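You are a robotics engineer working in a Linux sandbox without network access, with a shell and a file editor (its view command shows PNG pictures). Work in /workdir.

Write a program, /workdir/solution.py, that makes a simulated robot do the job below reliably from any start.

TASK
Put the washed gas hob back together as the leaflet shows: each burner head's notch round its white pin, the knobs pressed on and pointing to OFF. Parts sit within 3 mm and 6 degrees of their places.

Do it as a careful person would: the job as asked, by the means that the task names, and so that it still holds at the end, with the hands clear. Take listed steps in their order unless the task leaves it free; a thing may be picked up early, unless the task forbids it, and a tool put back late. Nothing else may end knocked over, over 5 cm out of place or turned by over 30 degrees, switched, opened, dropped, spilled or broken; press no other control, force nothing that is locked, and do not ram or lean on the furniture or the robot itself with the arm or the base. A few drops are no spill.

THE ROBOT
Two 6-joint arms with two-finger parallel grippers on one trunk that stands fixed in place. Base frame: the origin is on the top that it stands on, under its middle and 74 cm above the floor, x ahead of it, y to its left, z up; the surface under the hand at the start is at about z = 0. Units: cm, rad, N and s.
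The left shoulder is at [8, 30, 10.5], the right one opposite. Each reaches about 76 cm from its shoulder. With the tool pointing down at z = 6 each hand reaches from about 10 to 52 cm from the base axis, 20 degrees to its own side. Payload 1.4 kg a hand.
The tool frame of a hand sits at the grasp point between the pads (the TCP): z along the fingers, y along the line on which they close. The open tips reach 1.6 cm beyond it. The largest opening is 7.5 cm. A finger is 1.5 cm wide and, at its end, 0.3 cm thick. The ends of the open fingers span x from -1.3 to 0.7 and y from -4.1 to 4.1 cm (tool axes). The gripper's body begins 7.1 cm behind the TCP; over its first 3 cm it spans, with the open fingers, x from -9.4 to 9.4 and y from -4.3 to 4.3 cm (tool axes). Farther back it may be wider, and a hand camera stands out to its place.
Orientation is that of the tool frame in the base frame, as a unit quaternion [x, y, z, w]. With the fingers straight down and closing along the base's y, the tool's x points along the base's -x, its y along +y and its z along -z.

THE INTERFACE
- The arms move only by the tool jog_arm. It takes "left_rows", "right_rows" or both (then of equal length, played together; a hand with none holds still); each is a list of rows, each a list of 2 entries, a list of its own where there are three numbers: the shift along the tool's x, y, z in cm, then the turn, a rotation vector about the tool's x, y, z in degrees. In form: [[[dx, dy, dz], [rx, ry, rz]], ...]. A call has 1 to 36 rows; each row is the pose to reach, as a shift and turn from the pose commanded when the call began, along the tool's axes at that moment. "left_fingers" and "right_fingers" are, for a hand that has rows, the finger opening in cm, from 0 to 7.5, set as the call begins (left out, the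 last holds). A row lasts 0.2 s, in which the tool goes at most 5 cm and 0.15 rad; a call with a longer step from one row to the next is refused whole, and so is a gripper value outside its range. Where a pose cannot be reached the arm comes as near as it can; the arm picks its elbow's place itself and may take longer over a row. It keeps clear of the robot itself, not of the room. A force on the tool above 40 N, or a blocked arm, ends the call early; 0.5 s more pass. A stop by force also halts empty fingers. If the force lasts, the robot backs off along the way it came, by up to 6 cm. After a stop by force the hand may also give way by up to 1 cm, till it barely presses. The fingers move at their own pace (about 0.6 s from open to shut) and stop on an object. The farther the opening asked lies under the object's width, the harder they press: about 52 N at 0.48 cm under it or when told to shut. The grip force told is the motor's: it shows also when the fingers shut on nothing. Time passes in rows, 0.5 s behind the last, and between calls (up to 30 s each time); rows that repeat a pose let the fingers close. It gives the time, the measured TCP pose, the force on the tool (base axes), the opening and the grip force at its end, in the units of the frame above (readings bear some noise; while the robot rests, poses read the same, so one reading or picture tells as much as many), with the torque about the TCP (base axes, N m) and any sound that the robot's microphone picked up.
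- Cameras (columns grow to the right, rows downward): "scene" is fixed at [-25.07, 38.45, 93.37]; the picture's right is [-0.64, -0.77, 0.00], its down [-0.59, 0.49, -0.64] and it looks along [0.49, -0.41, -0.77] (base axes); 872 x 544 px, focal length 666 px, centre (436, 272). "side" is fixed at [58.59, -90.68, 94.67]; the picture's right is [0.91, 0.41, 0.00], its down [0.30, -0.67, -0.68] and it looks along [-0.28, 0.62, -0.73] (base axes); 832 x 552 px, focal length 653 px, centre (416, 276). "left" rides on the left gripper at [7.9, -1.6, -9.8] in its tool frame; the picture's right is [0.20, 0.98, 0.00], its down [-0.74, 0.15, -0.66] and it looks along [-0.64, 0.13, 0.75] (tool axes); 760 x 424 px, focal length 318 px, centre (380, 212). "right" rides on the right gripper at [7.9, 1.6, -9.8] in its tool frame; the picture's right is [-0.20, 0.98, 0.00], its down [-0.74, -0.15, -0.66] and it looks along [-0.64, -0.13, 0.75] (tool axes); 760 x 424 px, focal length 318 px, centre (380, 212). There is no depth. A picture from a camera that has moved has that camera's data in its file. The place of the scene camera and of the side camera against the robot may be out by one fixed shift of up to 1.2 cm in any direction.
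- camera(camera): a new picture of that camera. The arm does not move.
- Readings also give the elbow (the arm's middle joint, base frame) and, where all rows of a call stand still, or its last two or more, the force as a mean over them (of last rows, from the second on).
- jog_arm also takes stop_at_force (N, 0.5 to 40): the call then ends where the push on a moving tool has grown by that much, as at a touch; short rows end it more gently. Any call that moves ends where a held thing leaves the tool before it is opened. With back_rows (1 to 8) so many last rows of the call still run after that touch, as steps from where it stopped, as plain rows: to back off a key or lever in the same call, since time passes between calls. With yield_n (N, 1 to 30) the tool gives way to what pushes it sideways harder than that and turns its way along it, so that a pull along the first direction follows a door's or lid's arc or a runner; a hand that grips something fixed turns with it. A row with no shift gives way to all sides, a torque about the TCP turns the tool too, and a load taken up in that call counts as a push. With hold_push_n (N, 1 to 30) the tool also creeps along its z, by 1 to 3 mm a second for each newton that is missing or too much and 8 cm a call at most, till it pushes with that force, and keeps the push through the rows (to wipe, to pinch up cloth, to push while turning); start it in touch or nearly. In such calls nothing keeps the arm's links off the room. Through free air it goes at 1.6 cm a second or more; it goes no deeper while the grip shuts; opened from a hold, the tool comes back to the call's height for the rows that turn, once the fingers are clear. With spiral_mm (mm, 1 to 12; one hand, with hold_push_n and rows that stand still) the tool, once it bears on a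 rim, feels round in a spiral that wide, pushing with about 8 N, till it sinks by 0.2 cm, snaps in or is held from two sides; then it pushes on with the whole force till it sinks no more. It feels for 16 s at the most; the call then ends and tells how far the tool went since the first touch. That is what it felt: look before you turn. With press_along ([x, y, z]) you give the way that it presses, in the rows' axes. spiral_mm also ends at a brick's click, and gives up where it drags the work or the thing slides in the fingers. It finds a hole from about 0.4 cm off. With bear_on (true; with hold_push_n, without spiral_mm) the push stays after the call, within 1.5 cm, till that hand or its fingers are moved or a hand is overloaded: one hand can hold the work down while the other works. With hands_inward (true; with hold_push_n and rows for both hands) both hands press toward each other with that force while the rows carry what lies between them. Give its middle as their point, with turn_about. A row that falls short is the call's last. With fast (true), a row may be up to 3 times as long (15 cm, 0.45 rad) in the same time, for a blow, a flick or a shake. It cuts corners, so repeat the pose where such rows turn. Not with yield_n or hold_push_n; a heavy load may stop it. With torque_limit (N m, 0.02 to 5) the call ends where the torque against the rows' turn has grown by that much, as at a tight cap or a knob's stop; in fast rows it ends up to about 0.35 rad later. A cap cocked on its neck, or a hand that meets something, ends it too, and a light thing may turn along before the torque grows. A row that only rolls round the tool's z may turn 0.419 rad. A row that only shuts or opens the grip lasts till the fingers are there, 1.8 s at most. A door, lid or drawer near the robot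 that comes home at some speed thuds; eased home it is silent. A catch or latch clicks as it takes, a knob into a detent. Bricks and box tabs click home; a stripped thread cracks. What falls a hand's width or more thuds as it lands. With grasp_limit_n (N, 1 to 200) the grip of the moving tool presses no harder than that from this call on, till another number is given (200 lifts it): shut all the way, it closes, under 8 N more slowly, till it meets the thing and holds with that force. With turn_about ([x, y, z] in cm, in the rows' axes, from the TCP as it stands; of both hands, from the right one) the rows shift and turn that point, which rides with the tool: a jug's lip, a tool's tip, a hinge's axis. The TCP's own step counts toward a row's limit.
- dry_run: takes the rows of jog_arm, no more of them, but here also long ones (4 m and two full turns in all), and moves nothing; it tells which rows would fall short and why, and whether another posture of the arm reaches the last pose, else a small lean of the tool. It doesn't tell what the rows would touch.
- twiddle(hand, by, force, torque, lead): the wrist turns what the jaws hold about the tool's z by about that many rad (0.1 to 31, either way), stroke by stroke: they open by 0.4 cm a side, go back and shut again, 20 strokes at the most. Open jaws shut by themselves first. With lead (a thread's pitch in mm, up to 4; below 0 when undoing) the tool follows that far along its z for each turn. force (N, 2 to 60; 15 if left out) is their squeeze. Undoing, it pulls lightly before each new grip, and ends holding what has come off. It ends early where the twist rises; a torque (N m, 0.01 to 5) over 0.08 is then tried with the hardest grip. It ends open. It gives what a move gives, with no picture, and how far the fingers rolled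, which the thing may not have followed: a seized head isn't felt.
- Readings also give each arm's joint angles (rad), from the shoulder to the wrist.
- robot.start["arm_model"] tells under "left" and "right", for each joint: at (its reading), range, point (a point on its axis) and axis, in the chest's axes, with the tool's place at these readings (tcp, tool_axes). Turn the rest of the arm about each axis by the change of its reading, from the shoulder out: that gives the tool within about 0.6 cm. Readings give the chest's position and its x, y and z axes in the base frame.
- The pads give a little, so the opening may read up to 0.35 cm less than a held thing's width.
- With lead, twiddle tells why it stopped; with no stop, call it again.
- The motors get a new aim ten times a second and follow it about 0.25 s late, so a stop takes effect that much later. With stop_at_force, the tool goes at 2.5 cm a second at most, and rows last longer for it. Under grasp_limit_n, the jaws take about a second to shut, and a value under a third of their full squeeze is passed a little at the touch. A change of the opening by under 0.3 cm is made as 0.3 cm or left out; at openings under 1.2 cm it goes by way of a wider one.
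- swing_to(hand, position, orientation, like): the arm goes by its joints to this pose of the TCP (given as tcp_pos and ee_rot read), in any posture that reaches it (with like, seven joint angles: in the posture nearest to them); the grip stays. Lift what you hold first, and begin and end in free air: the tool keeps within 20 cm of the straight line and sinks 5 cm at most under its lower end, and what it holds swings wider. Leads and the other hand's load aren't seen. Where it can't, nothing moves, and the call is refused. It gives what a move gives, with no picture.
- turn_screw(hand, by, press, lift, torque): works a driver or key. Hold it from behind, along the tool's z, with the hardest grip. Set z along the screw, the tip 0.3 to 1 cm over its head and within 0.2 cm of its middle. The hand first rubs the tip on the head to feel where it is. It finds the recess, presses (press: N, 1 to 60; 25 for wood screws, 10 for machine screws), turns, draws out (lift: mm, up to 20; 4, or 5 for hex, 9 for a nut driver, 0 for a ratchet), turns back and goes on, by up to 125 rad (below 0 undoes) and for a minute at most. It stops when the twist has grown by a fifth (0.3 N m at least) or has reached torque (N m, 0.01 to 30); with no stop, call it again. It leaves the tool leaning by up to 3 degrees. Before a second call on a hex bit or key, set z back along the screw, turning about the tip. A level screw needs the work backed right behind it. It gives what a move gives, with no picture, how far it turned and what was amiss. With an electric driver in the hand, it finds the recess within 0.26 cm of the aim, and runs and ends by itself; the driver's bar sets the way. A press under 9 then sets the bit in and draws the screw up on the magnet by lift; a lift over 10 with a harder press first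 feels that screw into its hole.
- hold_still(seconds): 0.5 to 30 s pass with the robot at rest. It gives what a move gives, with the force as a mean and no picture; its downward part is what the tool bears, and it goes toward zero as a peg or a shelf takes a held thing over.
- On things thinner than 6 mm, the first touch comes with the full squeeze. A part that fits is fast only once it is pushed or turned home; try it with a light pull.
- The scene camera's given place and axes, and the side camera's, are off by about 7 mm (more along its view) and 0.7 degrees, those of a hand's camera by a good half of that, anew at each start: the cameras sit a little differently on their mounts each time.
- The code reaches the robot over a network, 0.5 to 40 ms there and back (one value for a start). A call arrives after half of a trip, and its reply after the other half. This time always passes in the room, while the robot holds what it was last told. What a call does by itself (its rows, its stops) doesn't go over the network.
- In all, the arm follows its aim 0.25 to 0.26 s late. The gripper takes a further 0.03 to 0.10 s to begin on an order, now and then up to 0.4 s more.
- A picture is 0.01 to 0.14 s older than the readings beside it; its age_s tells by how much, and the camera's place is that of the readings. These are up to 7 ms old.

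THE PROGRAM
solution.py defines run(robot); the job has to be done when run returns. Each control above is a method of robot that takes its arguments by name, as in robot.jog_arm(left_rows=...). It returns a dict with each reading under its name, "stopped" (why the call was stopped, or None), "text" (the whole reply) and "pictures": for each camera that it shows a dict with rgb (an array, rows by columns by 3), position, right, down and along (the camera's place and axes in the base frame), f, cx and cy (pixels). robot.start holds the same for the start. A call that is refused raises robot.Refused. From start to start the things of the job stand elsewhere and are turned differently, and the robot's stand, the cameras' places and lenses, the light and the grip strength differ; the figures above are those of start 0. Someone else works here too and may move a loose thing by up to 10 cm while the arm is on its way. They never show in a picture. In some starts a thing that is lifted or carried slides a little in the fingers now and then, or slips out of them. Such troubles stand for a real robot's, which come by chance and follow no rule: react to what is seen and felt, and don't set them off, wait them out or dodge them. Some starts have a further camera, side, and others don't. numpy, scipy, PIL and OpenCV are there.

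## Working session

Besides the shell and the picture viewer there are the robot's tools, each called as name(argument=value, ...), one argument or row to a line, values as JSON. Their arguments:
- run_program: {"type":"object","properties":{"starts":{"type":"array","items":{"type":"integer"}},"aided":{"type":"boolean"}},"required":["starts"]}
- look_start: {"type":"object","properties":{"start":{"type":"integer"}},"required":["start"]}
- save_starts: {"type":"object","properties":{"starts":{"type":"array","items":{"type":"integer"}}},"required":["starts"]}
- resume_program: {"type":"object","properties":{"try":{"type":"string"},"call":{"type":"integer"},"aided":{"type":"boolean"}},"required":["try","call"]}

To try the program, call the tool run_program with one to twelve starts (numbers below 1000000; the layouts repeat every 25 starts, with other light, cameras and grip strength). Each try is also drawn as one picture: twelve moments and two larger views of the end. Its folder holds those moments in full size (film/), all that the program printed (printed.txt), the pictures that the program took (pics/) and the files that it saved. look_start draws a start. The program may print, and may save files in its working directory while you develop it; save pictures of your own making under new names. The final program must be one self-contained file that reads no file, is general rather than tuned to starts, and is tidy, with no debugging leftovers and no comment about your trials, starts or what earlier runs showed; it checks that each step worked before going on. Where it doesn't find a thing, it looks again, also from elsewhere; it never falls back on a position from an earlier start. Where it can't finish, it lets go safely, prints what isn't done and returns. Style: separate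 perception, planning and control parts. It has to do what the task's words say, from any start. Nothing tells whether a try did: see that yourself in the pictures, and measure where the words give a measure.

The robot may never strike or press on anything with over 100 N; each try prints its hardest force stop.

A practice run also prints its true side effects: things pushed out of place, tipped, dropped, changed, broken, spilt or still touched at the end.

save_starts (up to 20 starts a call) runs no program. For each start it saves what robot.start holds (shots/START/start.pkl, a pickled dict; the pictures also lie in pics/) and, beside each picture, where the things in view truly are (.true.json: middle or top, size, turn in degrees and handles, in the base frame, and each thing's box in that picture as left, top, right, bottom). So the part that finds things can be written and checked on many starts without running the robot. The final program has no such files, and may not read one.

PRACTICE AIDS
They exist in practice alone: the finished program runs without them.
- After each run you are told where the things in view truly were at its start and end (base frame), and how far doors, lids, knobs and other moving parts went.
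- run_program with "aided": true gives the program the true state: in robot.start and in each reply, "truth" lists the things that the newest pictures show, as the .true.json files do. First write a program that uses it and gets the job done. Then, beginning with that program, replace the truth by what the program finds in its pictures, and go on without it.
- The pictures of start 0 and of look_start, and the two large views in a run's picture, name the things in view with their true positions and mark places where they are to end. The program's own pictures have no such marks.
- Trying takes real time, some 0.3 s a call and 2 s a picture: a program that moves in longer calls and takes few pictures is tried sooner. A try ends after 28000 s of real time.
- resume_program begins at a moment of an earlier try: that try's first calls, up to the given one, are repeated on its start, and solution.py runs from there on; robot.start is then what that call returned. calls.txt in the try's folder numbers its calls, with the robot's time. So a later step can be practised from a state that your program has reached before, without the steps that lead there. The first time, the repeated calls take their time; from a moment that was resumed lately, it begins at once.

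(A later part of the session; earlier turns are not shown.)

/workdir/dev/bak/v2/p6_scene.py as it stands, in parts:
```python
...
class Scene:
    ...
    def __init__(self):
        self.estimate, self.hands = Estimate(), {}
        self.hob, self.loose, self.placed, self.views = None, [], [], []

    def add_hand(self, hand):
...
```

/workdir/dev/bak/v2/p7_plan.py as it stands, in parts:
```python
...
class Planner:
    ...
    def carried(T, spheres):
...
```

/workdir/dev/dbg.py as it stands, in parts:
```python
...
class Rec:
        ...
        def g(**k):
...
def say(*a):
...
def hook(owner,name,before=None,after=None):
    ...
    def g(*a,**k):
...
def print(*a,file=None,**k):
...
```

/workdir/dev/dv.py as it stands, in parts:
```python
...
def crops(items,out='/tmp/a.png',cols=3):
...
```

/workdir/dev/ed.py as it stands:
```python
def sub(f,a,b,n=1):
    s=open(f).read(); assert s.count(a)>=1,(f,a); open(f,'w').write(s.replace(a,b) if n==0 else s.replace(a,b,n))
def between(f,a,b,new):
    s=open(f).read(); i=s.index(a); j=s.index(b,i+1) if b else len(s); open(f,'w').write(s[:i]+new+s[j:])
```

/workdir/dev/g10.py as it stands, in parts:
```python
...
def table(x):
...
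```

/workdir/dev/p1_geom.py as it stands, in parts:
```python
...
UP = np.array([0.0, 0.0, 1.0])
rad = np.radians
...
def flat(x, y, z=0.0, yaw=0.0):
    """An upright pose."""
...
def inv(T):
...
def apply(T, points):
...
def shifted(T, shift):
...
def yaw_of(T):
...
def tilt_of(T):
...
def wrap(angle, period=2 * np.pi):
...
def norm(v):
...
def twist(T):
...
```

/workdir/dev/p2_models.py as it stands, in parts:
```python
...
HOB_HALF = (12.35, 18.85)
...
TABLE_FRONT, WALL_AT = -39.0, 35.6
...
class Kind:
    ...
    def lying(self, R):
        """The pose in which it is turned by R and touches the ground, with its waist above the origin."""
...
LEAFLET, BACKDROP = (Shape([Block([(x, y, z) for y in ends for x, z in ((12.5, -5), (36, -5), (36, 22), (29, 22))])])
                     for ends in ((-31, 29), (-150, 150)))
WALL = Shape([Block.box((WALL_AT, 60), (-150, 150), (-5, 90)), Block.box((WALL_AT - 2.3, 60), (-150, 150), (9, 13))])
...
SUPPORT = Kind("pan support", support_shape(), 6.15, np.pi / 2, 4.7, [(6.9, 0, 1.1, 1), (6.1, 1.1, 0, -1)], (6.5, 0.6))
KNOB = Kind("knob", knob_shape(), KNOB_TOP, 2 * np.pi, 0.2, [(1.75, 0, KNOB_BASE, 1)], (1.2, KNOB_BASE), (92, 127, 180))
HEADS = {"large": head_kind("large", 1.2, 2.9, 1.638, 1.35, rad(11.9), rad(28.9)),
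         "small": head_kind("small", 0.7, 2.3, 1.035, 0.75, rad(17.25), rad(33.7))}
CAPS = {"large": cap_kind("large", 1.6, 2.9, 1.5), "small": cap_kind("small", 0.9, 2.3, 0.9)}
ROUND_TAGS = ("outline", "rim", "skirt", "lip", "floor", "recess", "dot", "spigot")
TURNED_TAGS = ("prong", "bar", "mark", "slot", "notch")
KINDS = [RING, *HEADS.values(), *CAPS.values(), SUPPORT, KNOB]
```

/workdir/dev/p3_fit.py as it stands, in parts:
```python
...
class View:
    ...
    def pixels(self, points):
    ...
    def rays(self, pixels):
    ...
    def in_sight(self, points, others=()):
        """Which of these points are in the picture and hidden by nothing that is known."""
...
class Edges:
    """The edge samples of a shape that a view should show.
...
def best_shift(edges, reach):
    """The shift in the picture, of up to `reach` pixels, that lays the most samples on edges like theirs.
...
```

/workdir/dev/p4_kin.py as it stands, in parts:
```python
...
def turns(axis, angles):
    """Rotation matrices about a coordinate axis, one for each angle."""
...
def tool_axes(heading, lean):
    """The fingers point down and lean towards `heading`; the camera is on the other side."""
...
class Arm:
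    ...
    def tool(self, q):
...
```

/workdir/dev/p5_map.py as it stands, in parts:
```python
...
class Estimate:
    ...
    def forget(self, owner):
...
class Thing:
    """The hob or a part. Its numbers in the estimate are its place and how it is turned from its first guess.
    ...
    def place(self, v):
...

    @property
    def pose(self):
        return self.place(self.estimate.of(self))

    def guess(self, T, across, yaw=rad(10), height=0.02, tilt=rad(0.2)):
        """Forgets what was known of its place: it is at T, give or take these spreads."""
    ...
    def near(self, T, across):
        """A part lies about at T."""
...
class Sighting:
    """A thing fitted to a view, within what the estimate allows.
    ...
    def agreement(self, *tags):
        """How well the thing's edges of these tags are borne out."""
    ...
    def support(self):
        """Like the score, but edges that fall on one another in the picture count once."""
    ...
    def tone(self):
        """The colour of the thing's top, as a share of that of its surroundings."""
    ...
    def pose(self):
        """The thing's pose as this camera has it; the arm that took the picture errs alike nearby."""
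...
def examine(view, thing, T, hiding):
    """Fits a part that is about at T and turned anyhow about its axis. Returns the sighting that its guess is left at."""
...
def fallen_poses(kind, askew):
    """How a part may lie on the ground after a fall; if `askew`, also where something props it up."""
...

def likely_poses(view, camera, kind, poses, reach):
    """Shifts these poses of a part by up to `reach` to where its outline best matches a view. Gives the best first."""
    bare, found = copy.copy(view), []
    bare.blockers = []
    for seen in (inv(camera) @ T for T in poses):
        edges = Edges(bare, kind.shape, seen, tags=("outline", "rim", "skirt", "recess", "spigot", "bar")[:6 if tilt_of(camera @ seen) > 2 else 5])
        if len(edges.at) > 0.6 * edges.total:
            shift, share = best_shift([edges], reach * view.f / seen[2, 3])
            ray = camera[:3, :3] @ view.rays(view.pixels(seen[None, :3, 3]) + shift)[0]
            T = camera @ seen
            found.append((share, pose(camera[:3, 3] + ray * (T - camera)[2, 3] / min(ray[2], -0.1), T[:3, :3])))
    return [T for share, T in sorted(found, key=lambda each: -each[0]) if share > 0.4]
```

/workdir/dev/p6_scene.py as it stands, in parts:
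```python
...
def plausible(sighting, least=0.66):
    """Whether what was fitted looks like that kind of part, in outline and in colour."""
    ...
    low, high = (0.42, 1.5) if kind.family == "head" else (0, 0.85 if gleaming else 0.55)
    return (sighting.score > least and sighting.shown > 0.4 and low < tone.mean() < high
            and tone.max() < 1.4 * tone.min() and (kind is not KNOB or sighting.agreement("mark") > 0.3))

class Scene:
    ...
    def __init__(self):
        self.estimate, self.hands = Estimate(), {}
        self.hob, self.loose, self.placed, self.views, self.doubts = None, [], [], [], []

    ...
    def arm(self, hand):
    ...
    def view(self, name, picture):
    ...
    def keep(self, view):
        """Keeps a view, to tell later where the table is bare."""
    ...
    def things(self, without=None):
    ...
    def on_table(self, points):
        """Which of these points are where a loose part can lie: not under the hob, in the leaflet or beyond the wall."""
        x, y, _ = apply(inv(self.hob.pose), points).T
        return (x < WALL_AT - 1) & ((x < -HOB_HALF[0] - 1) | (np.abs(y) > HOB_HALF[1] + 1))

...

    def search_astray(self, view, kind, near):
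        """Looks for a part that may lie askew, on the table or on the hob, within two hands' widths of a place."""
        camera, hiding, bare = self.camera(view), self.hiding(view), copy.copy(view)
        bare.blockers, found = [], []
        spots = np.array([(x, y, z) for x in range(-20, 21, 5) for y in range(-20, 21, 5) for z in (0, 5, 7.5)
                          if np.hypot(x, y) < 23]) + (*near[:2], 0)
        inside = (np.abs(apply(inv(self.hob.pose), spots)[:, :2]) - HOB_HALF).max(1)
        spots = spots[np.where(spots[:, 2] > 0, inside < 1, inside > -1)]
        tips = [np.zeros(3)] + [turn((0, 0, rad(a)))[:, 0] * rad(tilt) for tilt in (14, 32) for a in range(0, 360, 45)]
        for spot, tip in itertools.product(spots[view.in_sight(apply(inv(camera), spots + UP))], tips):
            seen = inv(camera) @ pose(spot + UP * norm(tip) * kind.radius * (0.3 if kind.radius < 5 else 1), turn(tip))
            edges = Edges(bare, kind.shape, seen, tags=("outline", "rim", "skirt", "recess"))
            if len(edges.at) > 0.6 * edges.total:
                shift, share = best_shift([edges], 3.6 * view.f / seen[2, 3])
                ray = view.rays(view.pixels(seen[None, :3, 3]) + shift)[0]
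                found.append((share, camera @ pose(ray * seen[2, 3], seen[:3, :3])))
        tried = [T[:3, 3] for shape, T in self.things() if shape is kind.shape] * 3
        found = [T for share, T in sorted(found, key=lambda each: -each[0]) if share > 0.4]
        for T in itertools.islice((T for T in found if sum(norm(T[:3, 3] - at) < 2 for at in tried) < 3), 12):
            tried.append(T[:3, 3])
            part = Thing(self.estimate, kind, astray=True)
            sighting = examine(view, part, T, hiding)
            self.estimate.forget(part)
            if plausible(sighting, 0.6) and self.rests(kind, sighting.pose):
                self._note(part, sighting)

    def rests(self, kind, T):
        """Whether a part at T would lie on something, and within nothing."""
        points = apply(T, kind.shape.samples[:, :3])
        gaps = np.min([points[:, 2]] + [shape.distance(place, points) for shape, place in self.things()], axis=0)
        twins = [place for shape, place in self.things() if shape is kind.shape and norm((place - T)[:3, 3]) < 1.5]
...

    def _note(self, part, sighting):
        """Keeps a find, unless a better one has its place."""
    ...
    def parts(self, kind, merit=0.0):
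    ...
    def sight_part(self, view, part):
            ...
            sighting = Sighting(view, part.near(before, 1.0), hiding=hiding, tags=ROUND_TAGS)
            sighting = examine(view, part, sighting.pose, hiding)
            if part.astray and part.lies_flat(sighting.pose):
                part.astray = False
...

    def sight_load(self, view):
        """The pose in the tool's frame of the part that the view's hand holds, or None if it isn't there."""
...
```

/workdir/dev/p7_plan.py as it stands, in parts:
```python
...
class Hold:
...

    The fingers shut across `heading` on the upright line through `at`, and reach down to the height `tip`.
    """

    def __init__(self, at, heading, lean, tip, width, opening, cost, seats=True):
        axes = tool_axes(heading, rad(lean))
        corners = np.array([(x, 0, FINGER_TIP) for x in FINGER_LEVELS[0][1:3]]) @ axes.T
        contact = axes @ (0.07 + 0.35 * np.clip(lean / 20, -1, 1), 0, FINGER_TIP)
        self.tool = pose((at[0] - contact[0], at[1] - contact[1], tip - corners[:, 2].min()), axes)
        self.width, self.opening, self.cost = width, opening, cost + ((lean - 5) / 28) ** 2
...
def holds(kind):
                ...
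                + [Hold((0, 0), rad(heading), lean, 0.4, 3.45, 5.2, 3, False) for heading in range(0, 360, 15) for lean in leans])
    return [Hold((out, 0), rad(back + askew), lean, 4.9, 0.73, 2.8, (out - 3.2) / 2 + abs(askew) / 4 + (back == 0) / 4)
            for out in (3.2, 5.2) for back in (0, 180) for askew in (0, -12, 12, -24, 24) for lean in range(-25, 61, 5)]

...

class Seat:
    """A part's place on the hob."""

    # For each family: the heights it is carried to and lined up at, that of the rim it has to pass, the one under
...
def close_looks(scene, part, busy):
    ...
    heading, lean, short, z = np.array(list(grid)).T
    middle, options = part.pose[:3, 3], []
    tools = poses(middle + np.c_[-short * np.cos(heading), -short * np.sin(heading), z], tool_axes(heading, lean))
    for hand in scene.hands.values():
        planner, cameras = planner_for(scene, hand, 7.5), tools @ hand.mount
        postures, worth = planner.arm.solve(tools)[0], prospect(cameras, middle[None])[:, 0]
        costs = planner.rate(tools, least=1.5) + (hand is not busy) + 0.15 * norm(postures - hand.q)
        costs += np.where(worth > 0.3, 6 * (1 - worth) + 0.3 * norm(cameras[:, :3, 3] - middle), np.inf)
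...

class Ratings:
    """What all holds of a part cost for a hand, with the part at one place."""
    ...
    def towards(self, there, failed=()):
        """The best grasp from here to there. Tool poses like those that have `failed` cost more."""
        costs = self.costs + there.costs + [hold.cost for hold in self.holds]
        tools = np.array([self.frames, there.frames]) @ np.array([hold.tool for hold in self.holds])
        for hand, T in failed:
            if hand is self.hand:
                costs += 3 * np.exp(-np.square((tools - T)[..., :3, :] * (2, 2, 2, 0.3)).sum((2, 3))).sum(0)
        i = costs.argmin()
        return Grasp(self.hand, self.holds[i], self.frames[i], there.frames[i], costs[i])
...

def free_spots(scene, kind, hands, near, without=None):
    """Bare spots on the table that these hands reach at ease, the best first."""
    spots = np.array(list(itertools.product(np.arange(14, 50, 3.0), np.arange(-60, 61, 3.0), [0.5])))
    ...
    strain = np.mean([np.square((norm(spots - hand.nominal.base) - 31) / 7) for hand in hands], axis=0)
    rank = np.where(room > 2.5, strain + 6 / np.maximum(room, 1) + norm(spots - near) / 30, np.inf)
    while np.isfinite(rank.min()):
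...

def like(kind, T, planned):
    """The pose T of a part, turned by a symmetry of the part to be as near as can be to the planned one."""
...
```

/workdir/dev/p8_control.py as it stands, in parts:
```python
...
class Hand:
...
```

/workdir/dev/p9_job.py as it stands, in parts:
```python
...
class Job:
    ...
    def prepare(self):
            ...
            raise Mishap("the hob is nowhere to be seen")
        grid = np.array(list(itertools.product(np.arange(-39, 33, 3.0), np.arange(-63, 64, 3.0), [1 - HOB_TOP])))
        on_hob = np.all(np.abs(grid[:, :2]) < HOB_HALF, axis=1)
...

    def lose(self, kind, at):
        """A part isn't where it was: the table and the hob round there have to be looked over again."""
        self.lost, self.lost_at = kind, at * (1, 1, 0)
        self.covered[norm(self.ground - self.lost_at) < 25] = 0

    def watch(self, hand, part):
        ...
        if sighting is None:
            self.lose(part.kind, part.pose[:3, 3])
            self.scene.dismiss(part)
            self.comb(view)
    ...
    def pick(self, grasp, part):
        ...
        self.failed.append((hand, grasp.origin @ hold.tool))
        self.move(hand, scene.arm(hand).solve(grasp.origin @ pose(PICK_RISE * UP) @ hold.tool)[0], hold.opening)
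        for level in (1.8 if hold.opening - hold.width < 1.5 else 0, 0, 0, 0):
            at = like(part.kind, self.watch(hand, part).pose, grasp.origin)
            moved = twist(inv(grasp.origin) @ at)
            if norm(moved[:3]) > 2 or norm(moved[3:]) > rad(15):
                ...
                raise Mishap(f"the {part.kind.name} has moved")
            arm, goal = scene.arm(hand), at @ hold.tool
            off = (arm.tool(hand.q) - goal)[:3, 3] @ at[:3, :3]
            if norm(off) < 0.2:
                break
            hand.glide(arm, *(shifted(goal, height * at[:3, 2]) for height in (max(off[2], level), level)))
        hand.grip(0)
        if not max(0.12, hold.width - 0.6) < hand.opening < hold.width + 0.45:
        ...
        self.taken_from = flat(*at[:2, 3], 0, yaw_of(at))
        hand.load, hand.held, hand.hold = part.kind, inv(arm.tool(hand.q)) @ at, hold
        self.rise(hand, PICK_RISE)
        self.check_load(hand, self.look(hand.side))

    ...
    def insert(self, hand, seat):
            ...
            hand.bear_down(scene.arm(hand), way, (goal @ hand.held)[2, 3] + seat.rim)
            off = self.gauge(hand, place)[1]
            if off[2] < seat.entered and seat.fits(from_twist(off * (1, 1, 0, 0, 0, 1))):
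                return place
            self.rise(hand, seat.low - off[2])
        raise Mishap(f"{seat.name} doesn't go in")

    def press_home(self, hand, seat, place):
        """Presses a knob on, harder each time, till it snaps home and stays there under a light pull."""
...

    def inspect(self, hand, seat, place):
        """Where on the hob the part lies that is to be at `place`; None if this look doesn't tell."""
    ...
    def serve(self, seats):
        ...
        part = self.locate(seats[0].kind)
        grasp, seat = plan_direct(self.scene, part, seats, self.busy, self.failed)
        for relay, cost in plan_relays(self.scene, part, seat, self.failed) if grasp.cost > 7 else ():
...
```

```bash
cd /workdir/dev; cat > /tmp/e.py <<'E'
from ed import *
between('p5_map.py','def likely_poses(',None,'''def likely_poses(view, camera, kind, poses, reach):
    """Shifts these poses of a part by up to `reach` to where its outline best matches a view. Gives the best first."""
    bare, found = copy.copy(view), []
    bare.blockers = []
    for T in poses:
        seen = inv(camera) @ T
        edges = Edges(bare, kind.shape, seen, tags=ROUND_TAGS)
        if len(edges.at) > 0.6 * edges.total:
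            shift, share = best_shift([edges], reach * view.f / seen[2, 3])
            ray = camera[:3, :3] @ view.rays(view.pixels(seen[None, :3, 3]) + shift)[0]
            found.append((share, pose(camera[:3, 3] + ray * (T - camera)[2, 3] / min(ray[2], -0.1), T[:3, :3])))
    return [T for share, T in sorted(found, key=lambda each: -each[0]) if share > 0.4]
''')
sub('p6_scene.py','''    return (sighting.score > least and sighting.shown > 0.4 and low < tone.mean() < high
            and tone.max() < 1.4 * tone.min() and (kind is not KNOB or sighting.agreement("mark") > 0.3))''',
'''    unmarked = kind is KNOB and tilt_of(sighting.pose) < TOPPLED and sighting.agreement("mark") < 0.3
    score = min(sighting.score, sighting.support() + 0.03) if sighting.thing.astray else sighting.score
    return (score > least and sighting.shown > 0.4 and low < tone.mean() < high and tone.max() < 1.4 * tone.min()
            and not unmarked)''')
sub('p2_models.py','''KINDS = [''','''TOPPLED = rad(25)
KINDS = [''')
sub('p6_scene.py','''self.hob, self.loose, self.placed, self.views, self.doubts = None, [], [], [], []''','''self.hob, self.loose, self.placed, self.views = None, [], [], []
        self.doubts, self.fallen = [], set()''')
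sub('p6_scene.py','''        """Which of these points are where a loose part can lie: not under the hob, in the leaflet or beyond the wall."""
        x, y, _ = apply(inv(self.hob.pose), points).T
        return (x < WALL_AT - 1) & ((x < -HOB_HALF[0] - 1) | (np.abs(y) > HOB_HALF[1] + 1))''','''        """Which of these points are where a loose part can lie: on the table, but not under the hob or the leaflet."""
        x, y, _ = apply(inv(self.hob.pose), points).T
        return (x > TABLE_FRONT) & (x < WALL_AT - 1) & ((x < -HOB_HALF[0] - 1) | (np.abs(y) > HOB_HALF[1] + 1))''')
between('p6_scene.py','    def search_astray(','    def _note(','''    def search_astray(self, view, kind, near):
        """Looks for a part that may lie anyhow, on the table or on the hob, within two hands' widths of a place."""
        camera, hiding = self.camera(view), self.hiding(view)
        spots = np.array([(x, y, z) for x in range(-20, 21, 5) for y in range(-20, 21, 5) for z in (0, 5, 7.5)
                          if np.hypot(x, y) < 23]) + (*near[:2], 0)
        outside = (np.abs(apply(inv(self.hob.pose), spots)[:, :2]) - HOB_HALF).max(1)
        usable = np.where(spots[:, 2] > 0, outside < 1, outside > -1) & view.in_sight(apply(inv(camera), spots + UP))
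        poses = [shifted(T, spot) for spot, askew in zip(spots[usable], outside[usable] < 2 * kind.radius)
                 for T in fallen_poses(kind, askew)]
        tried = [T[:3, 3] for shape, T in self.things() if shape is kind.shape] * 4
        fresh = (T for T in likely_poses(view, camera, kind, poses, 3.6) if sum(norm(T[:3, 3] - at) < 2.5 for at in tried) < 4)
        for T in itertools.islice(fresh, 16):
            tried.append(T[:3, 3])
            part = Thing(self.estimate, kind, astray=True)
            sighting = examine(view, part, T, hiding)
            self.estimate.forget(part)
            if plausible(sighting, 0.6) and self.rests(kind, sighting.pose):
                self._note(part, sighting)

    def rests(self, kind, T):
        """Whether a part at T would lie on something, within nothing, and no more askew than it can."""
        points = apply(T, kind.shape.samples[:, :3])
        gap = min(shape.distance(place, points).min() for shape, place in self.things())
        twins = [place for shape, place in self.things() if shape is kind.shape and norm((place - T)[:3, 3]) < 1.5]
        behind = min(shape.distance(self.hob.pose, points).min() for shape in (LEAFLET, WALL))
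        steady = gap < 1.5 or np.abs(tilt_of(T) - rad([0, *kind.topples])).min() < rad(12)
        return (-1.2 < min(gap, points[:, 2].min()) < 2.2 and behind > -1.5 and steady and not twins
                and apply(inv(self.hob.pose), T[:3, 3])[0] > TABLE_FRONT)

''')
sub('p6_scene.py','''            sighting = examine(view, part, sighting.pose, hiding)
            if part.astray and part.lies_flat''','''            sighting = examine(view, part, self._likeliest(view, part, sighting.pose, hiding), hiding)
            if part.astray and part.lies_flat''')
sub('p6_scene.py','''    def sight_load(''','''    def _likeliest(self, view, part, T, hiding):
        """The pose T, unless a part of this kind has had a fall and this one turns out to lie in another way."""
        kind = part.kind
        if kind not in self.fallen or not kind.topples:
            return T
        part.astray, (x, y, z) = True, apply(T, kind.waist)
        poses = [shifted(each, (x, y, z - 1 if z > 4 else 0)) for each in fallen_poses(kind, False)]
        options = [T, poses[0], poses[-1]] + likely_poses(view, self.camera(view), kind, poses[1:-1], 1.5)[:4]
        return max((examine(view, part, option, hiding) for option in options), key=Sighting.merit).pose

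    def sight_load(''')
# ---- planning
sub('p7_plan.py','''    The fingers shut across `heading` on the upright line through `at`, and reach down to the height `tip`.
    """

    def __init__(self, at, heading, lean, tip, width, opening, cost, seats=True):
        axes = tool_axes(heading, rad(lean))
''','''    The fingers shut across `heading` on the upright line through `at`, and reach down to the height `tip`.
    If they come `askew` to that, the part swings into line as they shut.
    """

    def __init__(self, at, heading, lean, tip, width, opening, cost, seats=True, askew=0.0):
        axes = tool_axes(heading + askew, rad(lean))
        self.swing, self.away = flat(*at, 0, askew) @ flat(-at[0], -at[1]), UP
''')
sub('p7_plan.py','''    return [Hold((out, 0), rad(back + askew), lean, 4.9, 0.73, 2.8, (out - 3.2) / 2 + abs(askew) / 4 + (back == 0) / 4)
            for out''','''    return [Hold((out, 0), rad(back), lean, 4.9, 0.73, 2.8, (out - 3.2) / 2 + abs(askew) / 4 + (back == 0) / 4,
                 not askew, rad(askew))
            for out''')
sub('p7_plan.py','''    middle, options = part.pose[:3, 3], []
''','''    middle, options = part.pose[:3, 3], []
    rim = middle + turns(2, rad(range(0, 360, 60)))[:, 0] * (part.kind.radius + 1)
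''')
sub('p7_plan.py','''prospect(cameras, middle[None])[:, 0]
''','''prospect(cameras, np.r_[rim, [middle] * 3]).mean(1)
''')
between('p7_plan.py','def like(',None,'''def toppled_holds(part):
    """Ways to hold a toppled part round its waist, the fingers shutting along a level line, each with its lean."""
    kind, T = part.kind, part.pose
    (x, y, z), width = apply(T, kind.waist), 2 * kind.radius - 0.05
    across = np.arctan2(T[1, 2], T[0, 2]) + rad(range(0, 360, 20 if tilt_of(T) > rad(165) else 180))
    for heading, lean in itertools.product(across, range(-45, 46, 5)):
        hold = Hold((x, y), heading, lean, max(0.17, z - 0.9), width, min(7.5, width + 2), 0)
        hold.tool, hold.away, hold.cost = inv(T) @ hold.tool, T[2, :3], (lean / 28) ** 2
        yield hold


def plan_righting(scene, part, hand, failed):
    """The best grasp that turns a toppled part as far upright as the hand can, and lets it go low over a bare spot."""
    kind, options = part.kind, list(toppled_holds(part))
    planner = Planner(scene.arm(hand), obstacles(scene, hand, part), options[0].opening)
    tools = part.pose @ np.array([hold.tool for hold in options])
    costs = planner.rate(tools) + planner.rate(poses(tools[:, :3, 3] + PICK_RISE * UP, tools[:, :3, :3]))
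    costs += [hold.cost for hold in options] + failure_costs(hand, tools[None], failed)
    turnings = []
    for i, lean in itertools.product(np.flatnonzero(np.isfinite(costs)), range(-70, 71, 5)):
        T = kind.lying(tool_axes(0, rad(lean)) @ options[i].tool[:3, :3].T)
        fall = max(0.15, 0.5 - (carried(T @ options[i].tool, planner.spheres)[:, 2] - planner.spheres[:, 3]).min())
        tilt = np.degrees(tilt_of(T))
        turnings.append((costs[i] + tilt / 6 + 8 * (tilt > 80) + 1.5 * fall + (lean / 40) ** 2, i, shifted(T, fall * UP)))
    frames = np.array([flat(*spot[:2], 0, rad(yaw)) for yaw in range(0, 360, 15)
                       for spot in itertools.islice(free_spots(scene, kind, [hand], part.pose[:3, 3], part, 4), 3)])
    best = Grasp(hand, None, None, None, np.inf)
    for cost, i, T in sorted(turnings, key=lambda each: each[0])[:150] if len(frames) else ():
        if cost < best.cost:
            tools = frames @ T @ options[i].tool
            total = cost + planner.rate(tools) + planner.rate(poses(tools[:, :3, 3] + PICK_RISE * UP, tools[:, :3, :3]))
            best = min(best, Grasp(hand, options[i], part.pose, frames[total.argmin()] @ T, total.min()),
                       key=lambda grasp: grasp.cost)
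    return best


def like(period, T, planned):
    """The pose T of a part, turned about its axis by whole periods (by anything if 0) to be nearest the planned one."""
    extra = yaw_of(inv(planned) @ T)
    return T @ flat(0, 0, 0, (wrap(extra, period) if period else 0) - extra)
''')
sub('p7_plan.py','''        tools = np.array([self.frames, there.frames]) @ np.array([hold.tool for hold in self.holds])
        for hand, T in failed:
            if hand is self.hand:
                costs += 3 * np.exp(-np.square((tools - T)[..., :3, :] * (2, 2, 2, 0.3)).sum((2, 3))).sum(0)
''','''        tools = np.array([self.frames, there.frames]) @ np.array([hold.tool for hold in self.holds])
        costs += failure_costs(self.hand, tools, failed)
''')
sub('p7_plan.py','''        """The best grasp from here to there. Tool poses like those that have `failed` cost more."""''','''        """The best grasp from here to there."""''')
sub('p7_plan.py','''class Ratings:''','''def failure_costs(hand, tools, failed):
    """For each column of tool poses, a cost for being like those that have failed before."""
    unlike = [np.square((tools - T)[..., :3, :] * (2, 2, 2, 0.3)).sum((2, 3)) for other, T in failed if other is hand]
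    return 3 * sum((np.exp(-each).sum(0) for each in unlike), np.zeros(tools.shape[1]))


class Ratings:''')
sub('p7_plan.py','''def free_spots(scene, kind, hands, near, without=None):
    """Bare spots on the table that these hands reach at ease, the best first."""''','''def free_spots(scene, kind, hands, near, without=None, margin=2.5):
    """Bare spots on the table that these hands reach at ease, the best first."""''')
sub('p7_plan.py','''np.where(room > 2.5, strain''','''np.where((room > margin) & scene.on_table(spots - (kind.radius + margin) * scene.hob.pose[:3, 0]),
                    strain''')
sub('p7_plan.py','''

class Seat:''','''
class Seat:''')
# ---- job
sub('p9_job.py','''grasp.origin @ pose(PICK_RISE * UP) @ hold.tool)[0], hold.opening)''','''grasp.origin @ pose(PICK_RISE * hold.away) @ hold.tool)[0], hold.opening)
        period = part.kind.period if hold.away is UP else 0''')
sub('p9_job.py','''            at = like(part.kind, self.watch(hand, part).pose, grasp.origin)
''','''            seen = self.watch(hand, part).pose
            at = like(period, seen, grasp.origin)
''')
sub('p9_job.py','''            arm, goal = scene.arm(hand), at @ hold.tool
            off = (arm.tool(hand.q) - goal)[:3, 3] @ at[:3, :3]
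            if norm(off) < 0.2:
                break
            hand.glide(arm, *(shifted(goal, height * at[:3, 2]) for height in (max(off[2], level), level)))
''','''            arm, goal, away = scene.arm(hand), at @ hold.tool, at[:3, :3] @ hold.away
            off = (arm.tool(hand.q) - goal)[:3, 3]
            if norm(off) < 0.2:
                break
            hand.glide(arm, *(shifted(goal, height * away) for height in (max(off @ away, level), level)))
''')
sub('p9_job.py','''        hand.load, hand.held, hand.hold = part.kind, inv(arm.tool(hand.q)) @ at, hold
        self.rise(hand, PICK_RISE)
''','''        hand.load, hand.held, hand.hold = part.kind, inv(arm.tool(hand.q)) @ at @ hold.swing, hold
        hand.play(hand.commanded()[None])
        self.rise(hand, PICK_RISE)
''')
E
./py /tmp/e.py; grep -n "seen = self.watch" -B8 -A25 p9_job.py | head -60
```

```text
184-    def pick(self, grasp, part):
185-        """Takes up a part, looking before each move."""
186-        scene, hand, hold = self.scene, grasp.hand, grasp.hold
187-        self.engage(hand)
188-        self.failed.append((hand, grasp.origin @ hold.tool))
189-        self.move(hand, scene.arm(hand).solve(grasp.origin @ pose(PICK_RISE * hold.away) @ hold.tool)[0], hold.opening)
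190-        period = part.kind.period if hold.away is UP else 0
191-        for level in (1.8 if hold.opening - hold.width < 1.5 else 0, 0, 0, 0):
192:            seen = self.watch(hand, part).pose
193-            at = like(period, seen, grasp.origin)
194-            moved = twist(inv(grasp.origin) @ at)
195-            if norm(moved[:3]) > 2 or norm(moved[3:]) > rad(15):
196-                self.failed.pop()
197-                raise Mishap(f"the {part.kind.name} has moved")
198-            arm, goal, away = scene.arm(hand), at @ hold.tool, at[:3, :3] @ hold.away
199-            off = (arm.tool(hand.q) - goal)[:3, 3]
200-            if norm(off) < 0.2:
201-                break
202-            hand.glide(arm, *(shifted(goal, height * away) for height in (max(off @ away, level), level)))
203-        hand.grip(0)
204-        if not max(0.12, hold.width - 0.6) < hand.opening < hold.width + 0.45:
205-            hand.grip(hold.opening)
206-            raise Mishap(f"the fingers didn't shut on the {part.kind.name}")
207-        scene.remove(part)
208-        self.taken_from = flat(*at[:2, 3], 0, yaw_of(at))
209-        hand.load, hand.held, hand.hold = part.kind, inv(arm.tool(hand.q)) @ at @ hold.swing, hold
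210-        hand.play(hand.commanded()[None])
211-        self.rise(hand, PICK_RISE)
212-        self.check_load(hand, self.look(hand.side))
213-
214-    def check_load(self, hand, view):
215-        """Sees how the part sits in the fingers now."""
216-        held = self.scene.sight_load(view) if hand.is_holding() else None
217-        if held is None:
```

```bash
cd /workdir/dev; cat > /tmp/e.py <<'E'
from ed import *
sub('p9_job.py','''        period = part.kind.period if hold.away is UP else 0
''','''        period = 0 if part.toppled else part.kind.period
''')
sub('p9_job.py','''        hand.load, hand.held, hand.hold = part.kind, inv(arm.tool(hand.q)) @ at @ hold.swing, hold
''','''        hand.load, hand.hold = part.kind, hold
        hand.held = inv(arm.tool(hand.q)) @ like(part.kind.period, seen, at) @ hold.swing
''')
sub('p5_map.py','''    def guess(self, T, across''','''    @property
    def toppled(self):
        return bool(self.kind.topples) and tilt_of(self.pose) > TOPPLED

    def guess(self, T, across''')
sub('p9_job.py','''    def lose(self, kind, at):
        """A part isn't where it was: the table and the hob round there have to be looked over again."""
        self.lost, self.lost_at = kind, at * (1, 1, 0)
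''','''    def lose(self, kind, at, fallen=True):
        """A part has fallen or isn't where it was: the table and the hob round there have to be looked over again."""
        self.lost, self.lost_at = kind, at * (1, 1, 0)
        self.scene.fallen |= {kind} if fallen else set()
''')
sub('p9_job.py','''            self.lose(part.kind, part.pose[:3, 3])
''','''            self.lose(part.kind, part.pose[:3, 3], fallen=False)
''')
sub('p9_job.py','''            off = self.gauge(hand, place)[1]
            if off[2] < seat.entered and''','''            off = self.gauge(hand, place)[1]
            if off[2] < seat.entered and seat.kind is SUPPORT:
                off = self.centre(hand, place, off)
            if off[2] < seat.entered and''')
sub('p9_job.py','''    def press_home(''','''    def centre(self, hand, place, off):
        """Shifts a part that has play in its seat to the middle of it, allowing for how it slides as it is set down."""
        allowance = -0.4 * off[:3] * (1, 1, 0)
        for count in range(4):
            if norm(off[:2]) < 0.1 + 0.02 * count:
                break
            goal = self.line_up(hand, place @ pose(allowance), 0.45, 0.08)
            hand.bear_down(self.scene.arm(hand), [shifted(goal, -0.1 * UP)], (goal @ hand.held)[2, 3])
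            off = self.gauge(hand, place)[1]
            allowance = np.clip(allowance - 0.6 * off[:3] * (1, 1, 0), -0.2, 0.2)
        return off

    def press_home(''')
sub('p9_job.py','''    def inspect(self''','''    def set_upright(self, part):
        """Takes up a toppled part, turns it as far upright as the hand can, and lets it go just over the table."""
        grasp = min((plan_righting(self.scene, part, hand, self.failed) for hand in self.hands), key=lambda each: each.cost)
        if np.isinf(grasp.cost):
            part.examined = False
            raise Mishap(f"there is no way to set the {part.kind.name} upright")
        hand, tool = grasp.hand, grasp.goal @ grasp.hold.tool
        self.pick(grasp, part)
        self.bring(hand, (tool @ hand.held)[None], PICK_RISE)
        hand.glide(self.scene.arm(hand), tool)
        hand.grip(grasp.hold.opening)
        self.lose(self.release(hand), grasp.goal[:3, 3])
        self.comb(self.look(hand.side))

    def inspect(self''')
sub('p9_job.py','''        grasp, seat = plan_direct(''','''        if part.toppled:
            return self.set_upright(part)
        grasp, seat = plan_direct(''')
sub('p9_job.py','''np.arange(-39, 33, 3.0)''','''np.arange(TABLE_FRONT + 1, 33, 3.0)''')
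E
./py /tmp/e.py; cat > topple.py <<'E'
# dev only: makes parts topple, then lets the job recover
import random
def tru(j,kind):
    nm={'knob':'hob knob'}.get(kind.name,kind.name)
    return [(t['centre'],t['tilt']) for t in (_R.truth or []) if t['name']==nm]
def tip_over(j,kind,rng):
    sc=j.scene; part=j.locate(kind); hand=j.busy
    target=rng.choice([90,90,125,125])
    best=None
    for hand in j.hands:
        here=Ratings(sc,hand,part,part.pose,PICK_RISE)
        leans=np.array([np.degrees(np.arctan2(h.tool[2,0],-h.tool[2,2])) for h in here.holds])
        c=here.costs+np.where(leans>=24,0,20)+[0 if h.width>3 else 30 for h in here.holds]
        i=c.argmin()
        if best is None or c[i]<best.cost: best=Grasp(hand,here.holds[i],here.frames[i],None,c[i]); l1=-leans[i]
    hand=best.hand; j.pick(best,part)
    pl=planner_for(sc,hand)
    for fall in (0.5,1.5,3,4.5,6,8):
        T=kind.lying(tool_axes(0,rad(l1+target))@hand.held[:3,:3])
        fr=np.array([flat(*s[:2],fall,rad(y))@T for s in itertools.islice(free_spots(sc,kind,[hand],part_at(best),None,6),3) for y in range(0,360,15)])
        c=Planner(sc.arm(hand),obstacles(sc,hand),7).rate(fr@inv(hand.held),0.5)
        ok=np.flatnonzero(c<c.min()+1.5) if np.isfinite(c.min()) and c.min()<6 else []
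        if len(ok): break
    spot=j.bring(hand,fr[[rng.choice(list(ok))]],PICK_RISE)
    hand.glide(sc.arm(hand),spot@inv(hand.held)); hand.grip(hand.hold.opening)
    j.lose(j.release(hand),spot[:3,3]); hand.grip(7.5); j.comb(j.look(hand.side))
    say('TOPPLED',kind.name,target,fall,tru(j,kind))
def part_at(g): return g.origin[:3,3]
def _work(j):
    j.prepare(); rng=random.Random(int(j.scene.hob.pose[0,3]*1000))
    kinds=[HEADS['small'],CAPS['large'],KNOB,HEADS['large'],CAPS['small']]; rng.shuffle(kinds)
    for kind in kinds:
        try: tip_over(j,kind,rng)
        except (Mishap,IndexError) as e: say('NOT TOPPLED',kind.name,e); j.free_hand(); continue
        for k in range(6):
            try:
                p=j.locate(kind); say('LOCATED',kind.name,p.pose[:3,3],'tilt %.0f'%np.degrees(tilt_of(p.pose)),tru(j,kind))
                if not p.toppled:
                    rest=[q for q in j.scene.parts(kind) if q.toppled or not q.examined]
                    if kind is KNOB and rest and k<5:
                        p.merit=0.67; [setattr(q,'merit',max(q.merit,0.7)) for q in rest[:1]]; continue
                    break
                j.set_upright(p)
            except Mishap as e: j.free_hand()
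        say('RESULT',kind.name,k,tru(j,kind)); j.lost=None
Job.work=_work
hook(Job,'set_upright',lambda j,p: say('set upright',p.kind.name))
hook(None,'plan_righting',after=lambda g,*a: say('  righting',g.hand.side,'%.1f'%g.cost,g.hold and 'leans %.0f %.0f final %.0f z %.1f'%(*[np.degrees(np.arctan2(-T[2,0],-T[2,2])) for T in (g.origin@g.hold.tool,g.goal@g.hold.tool)],np.degrees(tilt_of(g.goal)),(g.goal[2,3]-g.hold and 0) if 0 else g.goal[2,3])))
CAP=1300
E
cat > /tmp/q.py <<'E'
from rv import *
j,v=restore('020_start19',48); sc=j.scene; kind=HEADS['small']; sc.fallen={kind}
t=time.time(); sc.search_astray(v,kind,np.array([13.7,-50,0])); print(time.time()-t,[(p.kind.name,twist(p.pose),p.merit,np.degrees(tilt_of(p.pose))) for p in sc.parts(kind)])
part=sc.parts(kind)[0]
t=time.time(); s=sc.sight_part(v,part); print(time.time()-t,s.score,s.support(),s.agreement('spigot'),twist(s.pose),part.examined,part.toppled)
for h in j.hands:
    t=time.time(); sc.keep(v); g=plan_righting(sc,part,h,[]); print(time.time()-t,g.cost,g.hold and (twist(g.goal),np.degrees(tilt_of(g.goal)),[np.degrees(np.arctan2(-T[2,0],-T[2,2])) for T in (g.origin@g.hold.tool,g.goal@g.hold.tool)]))
crops([show(v,s,k=2)],cols=1)
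E
./py /tmp/q.py
```

```text
Traceback (most recent call last):
  File "/tmp/q.py", line 3, in <module>
    t=time.time(); sc.search_astray(v,kind,np.array([13.7,-50,0])); print(time.time()-t,[(p.kind.name,twist(p.pose),p.merit,np.degrees(tilt_of(p.pose))) for p in sc.parts(kind)])
                   ~~~~~~~~~~~~~~~~^^^^^^^^^^^^^^^^^^^^^^^^^^^^^^^
  File "/workdir/dev/p6_scene.py", line 152, in search_astray
    for T in fallen_poses(kind, askew)]
             ~~~~~~~~~~~~^^^^^^^^^^^^^
  File "/workdir/dev/p5_map.py", line 289, in fallen_poses
    tilts = (0, *kind.topples) + (14, 32) * askew
                                 ~~~~~~~~~^~~~~~~
TypeError: can't multiply sequence by non-int of type 'numpy.bool'
```

View /tmp/a.png

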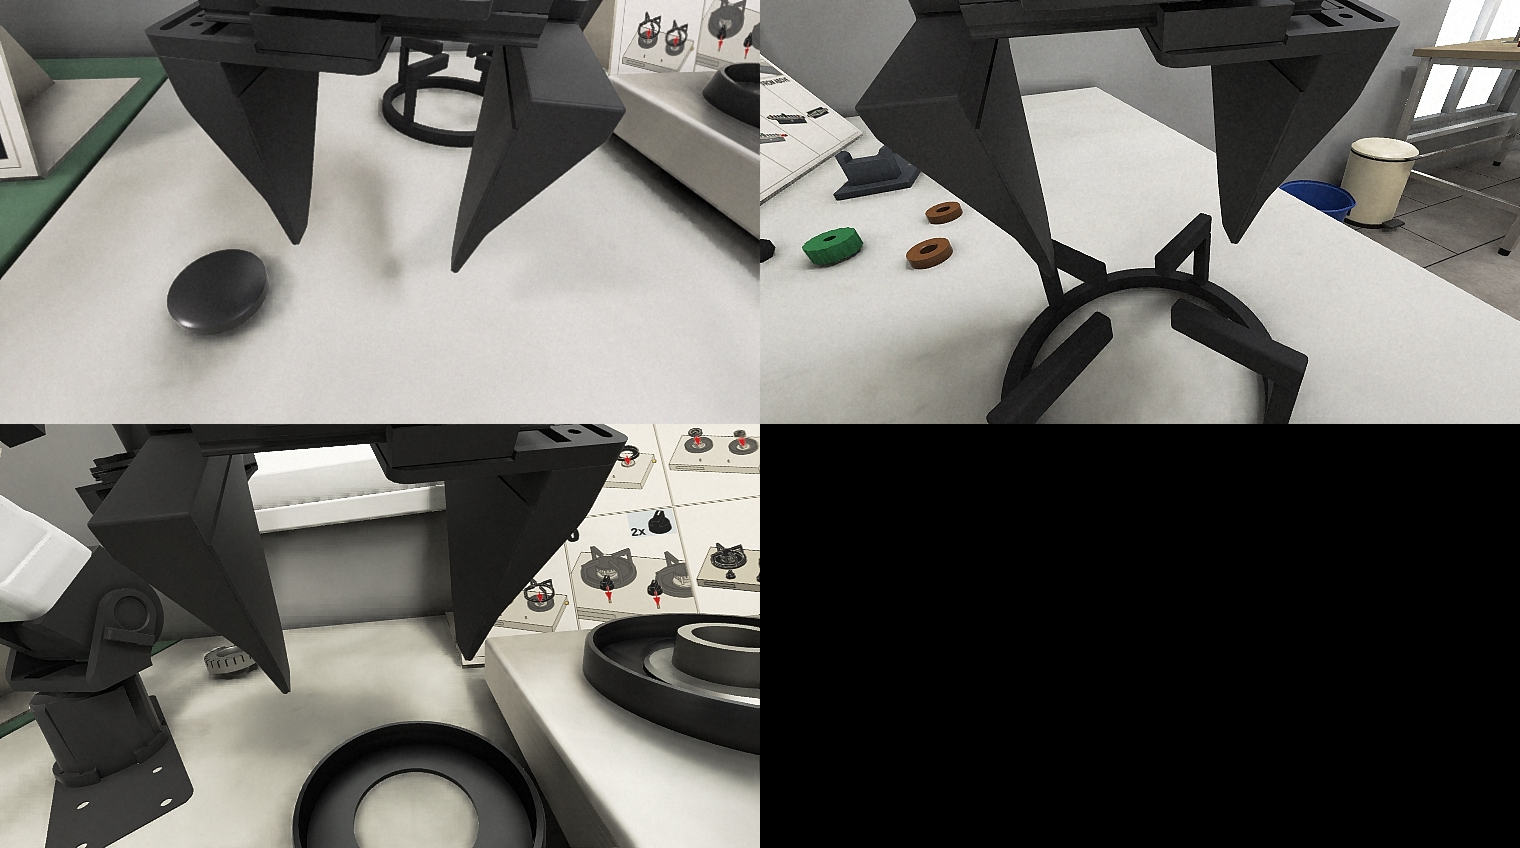

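```bash
cd /workdir/dev; ls; wc -l p*_*.py; cat build.py py topple.py
```

```text
an1.py
an2.py
an3.py
an4.py
bak
build.py
bundle.py
c1.py
c1b.py
c2.py
d1.py
d2.py
d3.py
dbg.py
dims.pkl
dims2.pkl
dims2a.pkl
dv.py
e1.py
ed.py
ex1.py
ex2.py
ex3.py
ex4.py
f1.py
finger.pkl
g1.py
g10.py
g2.py
g3.py
g4.py
g5.py
g6.py
g7.py
g8.py
g9.py
gf.py
gm.py
h1.py
h2.py
hobs.pkl
k1.py
k2.py
k3.py
k4.py
k5.py
k6.py
k7.py
kin.py
lib.py
m1.py
m2.py
mont.py
only.py
ov.py
p1_geom.py
p2_models.py
p3_fit.py
p4_kin.py
p5_map.py
p6_scene.py
p7_plan.py
p8_control.py
p9_job.py
py
replay.py
rv.py
s1.py
s10.py
s11.py
s12.py
s13.py
s14.py
s15.py
s16.py
s17.py
s18.py
s19.py
s2.py
s20.py
s21.py
s22.py
s23.py
s24.py
s3.py
s4.py
s5.py
s6.py
s7.py
s8.py
s9.py
sc.pkl
sc.py
sc2.py
sm
snap.py
t1.py
tl2.py
topple.py
tr
v1.py
w1.py
x1.py
x2.py
x3.py
   236 p1_geom.py
   192 p2_models.py
   221 p3_fit.py
   158 p4_kin.py
   305 p5_map.py
   257 p6_scene.py
   406 p7_plan.py
   168 p8_control.py
   442 p9_job.py
  2385 total
import glob,sys
src=''.join(open(f).read().rstrip('\n')+'\n\n\n' for f in sorted(glob.glob('/workdir/dev/p[0-9]*_*.py')))
src=src.rstrip('\n')+'\n'
for extra in sys.argv[1:]: src+='\n\n'+open('/workdir/dev/'+extra).read()
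open('/workdir/solution.py','w').write(src); compile(src,'solution.py','exec'); print(len(src.splitlines()),'lines')
#!/bin/bash
cd /workdir/dev; PYTHONPATH=/workdir/dev:$PYTHONPATH exec python3 "$@"
# dev only: makes parts topple, then lets the job recover
import random
def tru(j,kind):
    nm={'knob':'hob knob'}.get(kind.name,kind.name)
    return [(t['centre'],t['tilt']) for t in (_R.truth or []) if t['name']==nm]
def tip_over(j,kind,rng):
    sc=j.scene; part=j.locate(kind); hand=j.busy
    target=rng.choice([90,90,125,125])
    best=None
    for hand in j.hands:
        here=Ratings(sc,hand,part,part.pose,PICK_RISE)
        leans=np.array([np.degrees(np.arctan2(h.tool[2,0],-h.tool[2,2])) for h in here.holds])
        c=here.costs+np.where(leans>=24,0,20)+[0 if h.width>3 else 30 for h in here.holds]
        i=c.argmin()
        if best is None or c[i]<best.cost: best=Grasp(hand,here.holds[i],here.frames[i],None,c[i]); l1=-leans[i]
    hand=best.hand; j.pick(best,part)
    pl=planner_for(sc,hand)
    for fall in (0.5,1.5,3,4.5,6,8):
        T=kind.lying(tool_axes(0,rad(l1+target))@hand.held[:3,:3])
        fr=np.array([flat(*s[:2],fall,rad(y))@T for s in itertools.islice(free_spots(sc,kind,[hand],part_at(best),None,6),3) for y in range(0,360,15)])
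        c=Planner(sc.arm(hand),obstacles(sc,hand),7).rate(fr@inv(hand.held),0.5)
        ok=np.flatnonzero(c<c.min()+1.5) if np.isfinite(c.min()) and c.min()<6 else []
        if len(ok): break
    spot=j.bring(hand,fr[[rng.choice(list(ok))]],PICK_RISE)
    hand.glide(sc.arm(hand),spot@inv(hand.held)); hand.grip(hand.hold.opening)
    j.lose(j.release(hand),spot[:3,3]); hand.grip(7.5); j.comb(j.look(hand.side))
    say('TOPPLED',kind.name,target,fall,tru(j,kind))
def part_at(g): return g.origin[:3,3]
def _work(j):
    j.prepare(); rng=random.Random(int(j.scene.hob.pose[0,3]*1000))
    kinds=[HEADS['small'],CAPS['large'],KNOB,HEADS['large'],CAPS['small']]; rng.shuffle(kinds)
    for kind in kinds:
        try: tip_over(j,kind,rng)
        except (Mishap,IndexError) as e: say('NOT TOPPLED',kind.name,e); j.free_hand(); continue
        for k in range(6):
            try:
                p=j.locate(kind); say('LOCATED',kind.name,p.pose[:3,3],'tilt %.0f'%np.degrees(tilt_of(p.pose)),tru(j,kind))
                if not p.toppled:
                    rest=[q for q in j.scene.parts(kind) if q.toppled or not q.examined]
                    if kind is KNOB and rest and k<5:
                        p.merit=0.67; [setattr(q,'merit',max(q.merit,0.7)) for q in rest[:1]]; continue
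                    break
                j.set_upright(p)
            except Mishap as e: j.free_hand()
        say('RESULT',kind.name,k,tru(j,kind)); j.lost=None
Job.work=_work
hook(Job,'set_upright',lambda j,p: say('set upright',p.kind.name))
hook(None,'plan_righting',after=lambda g,*a: say('  righting',g.hand.side,'%.1f'%g.cost,g.hold and 'leans %.0f %.0f final %.0f z %.1f'%(*[np.degrees(np.arctan2(-T[2,0],-T[2,2])) for T in (g.origin@g.hold.tool,g.goal@g.hold.tool)],np.degrees(tilt_of(g.goal)),(g.goal[2,3]-g.hold and 0) if 0 else g.goal[2,3])))
CAP=1300
```

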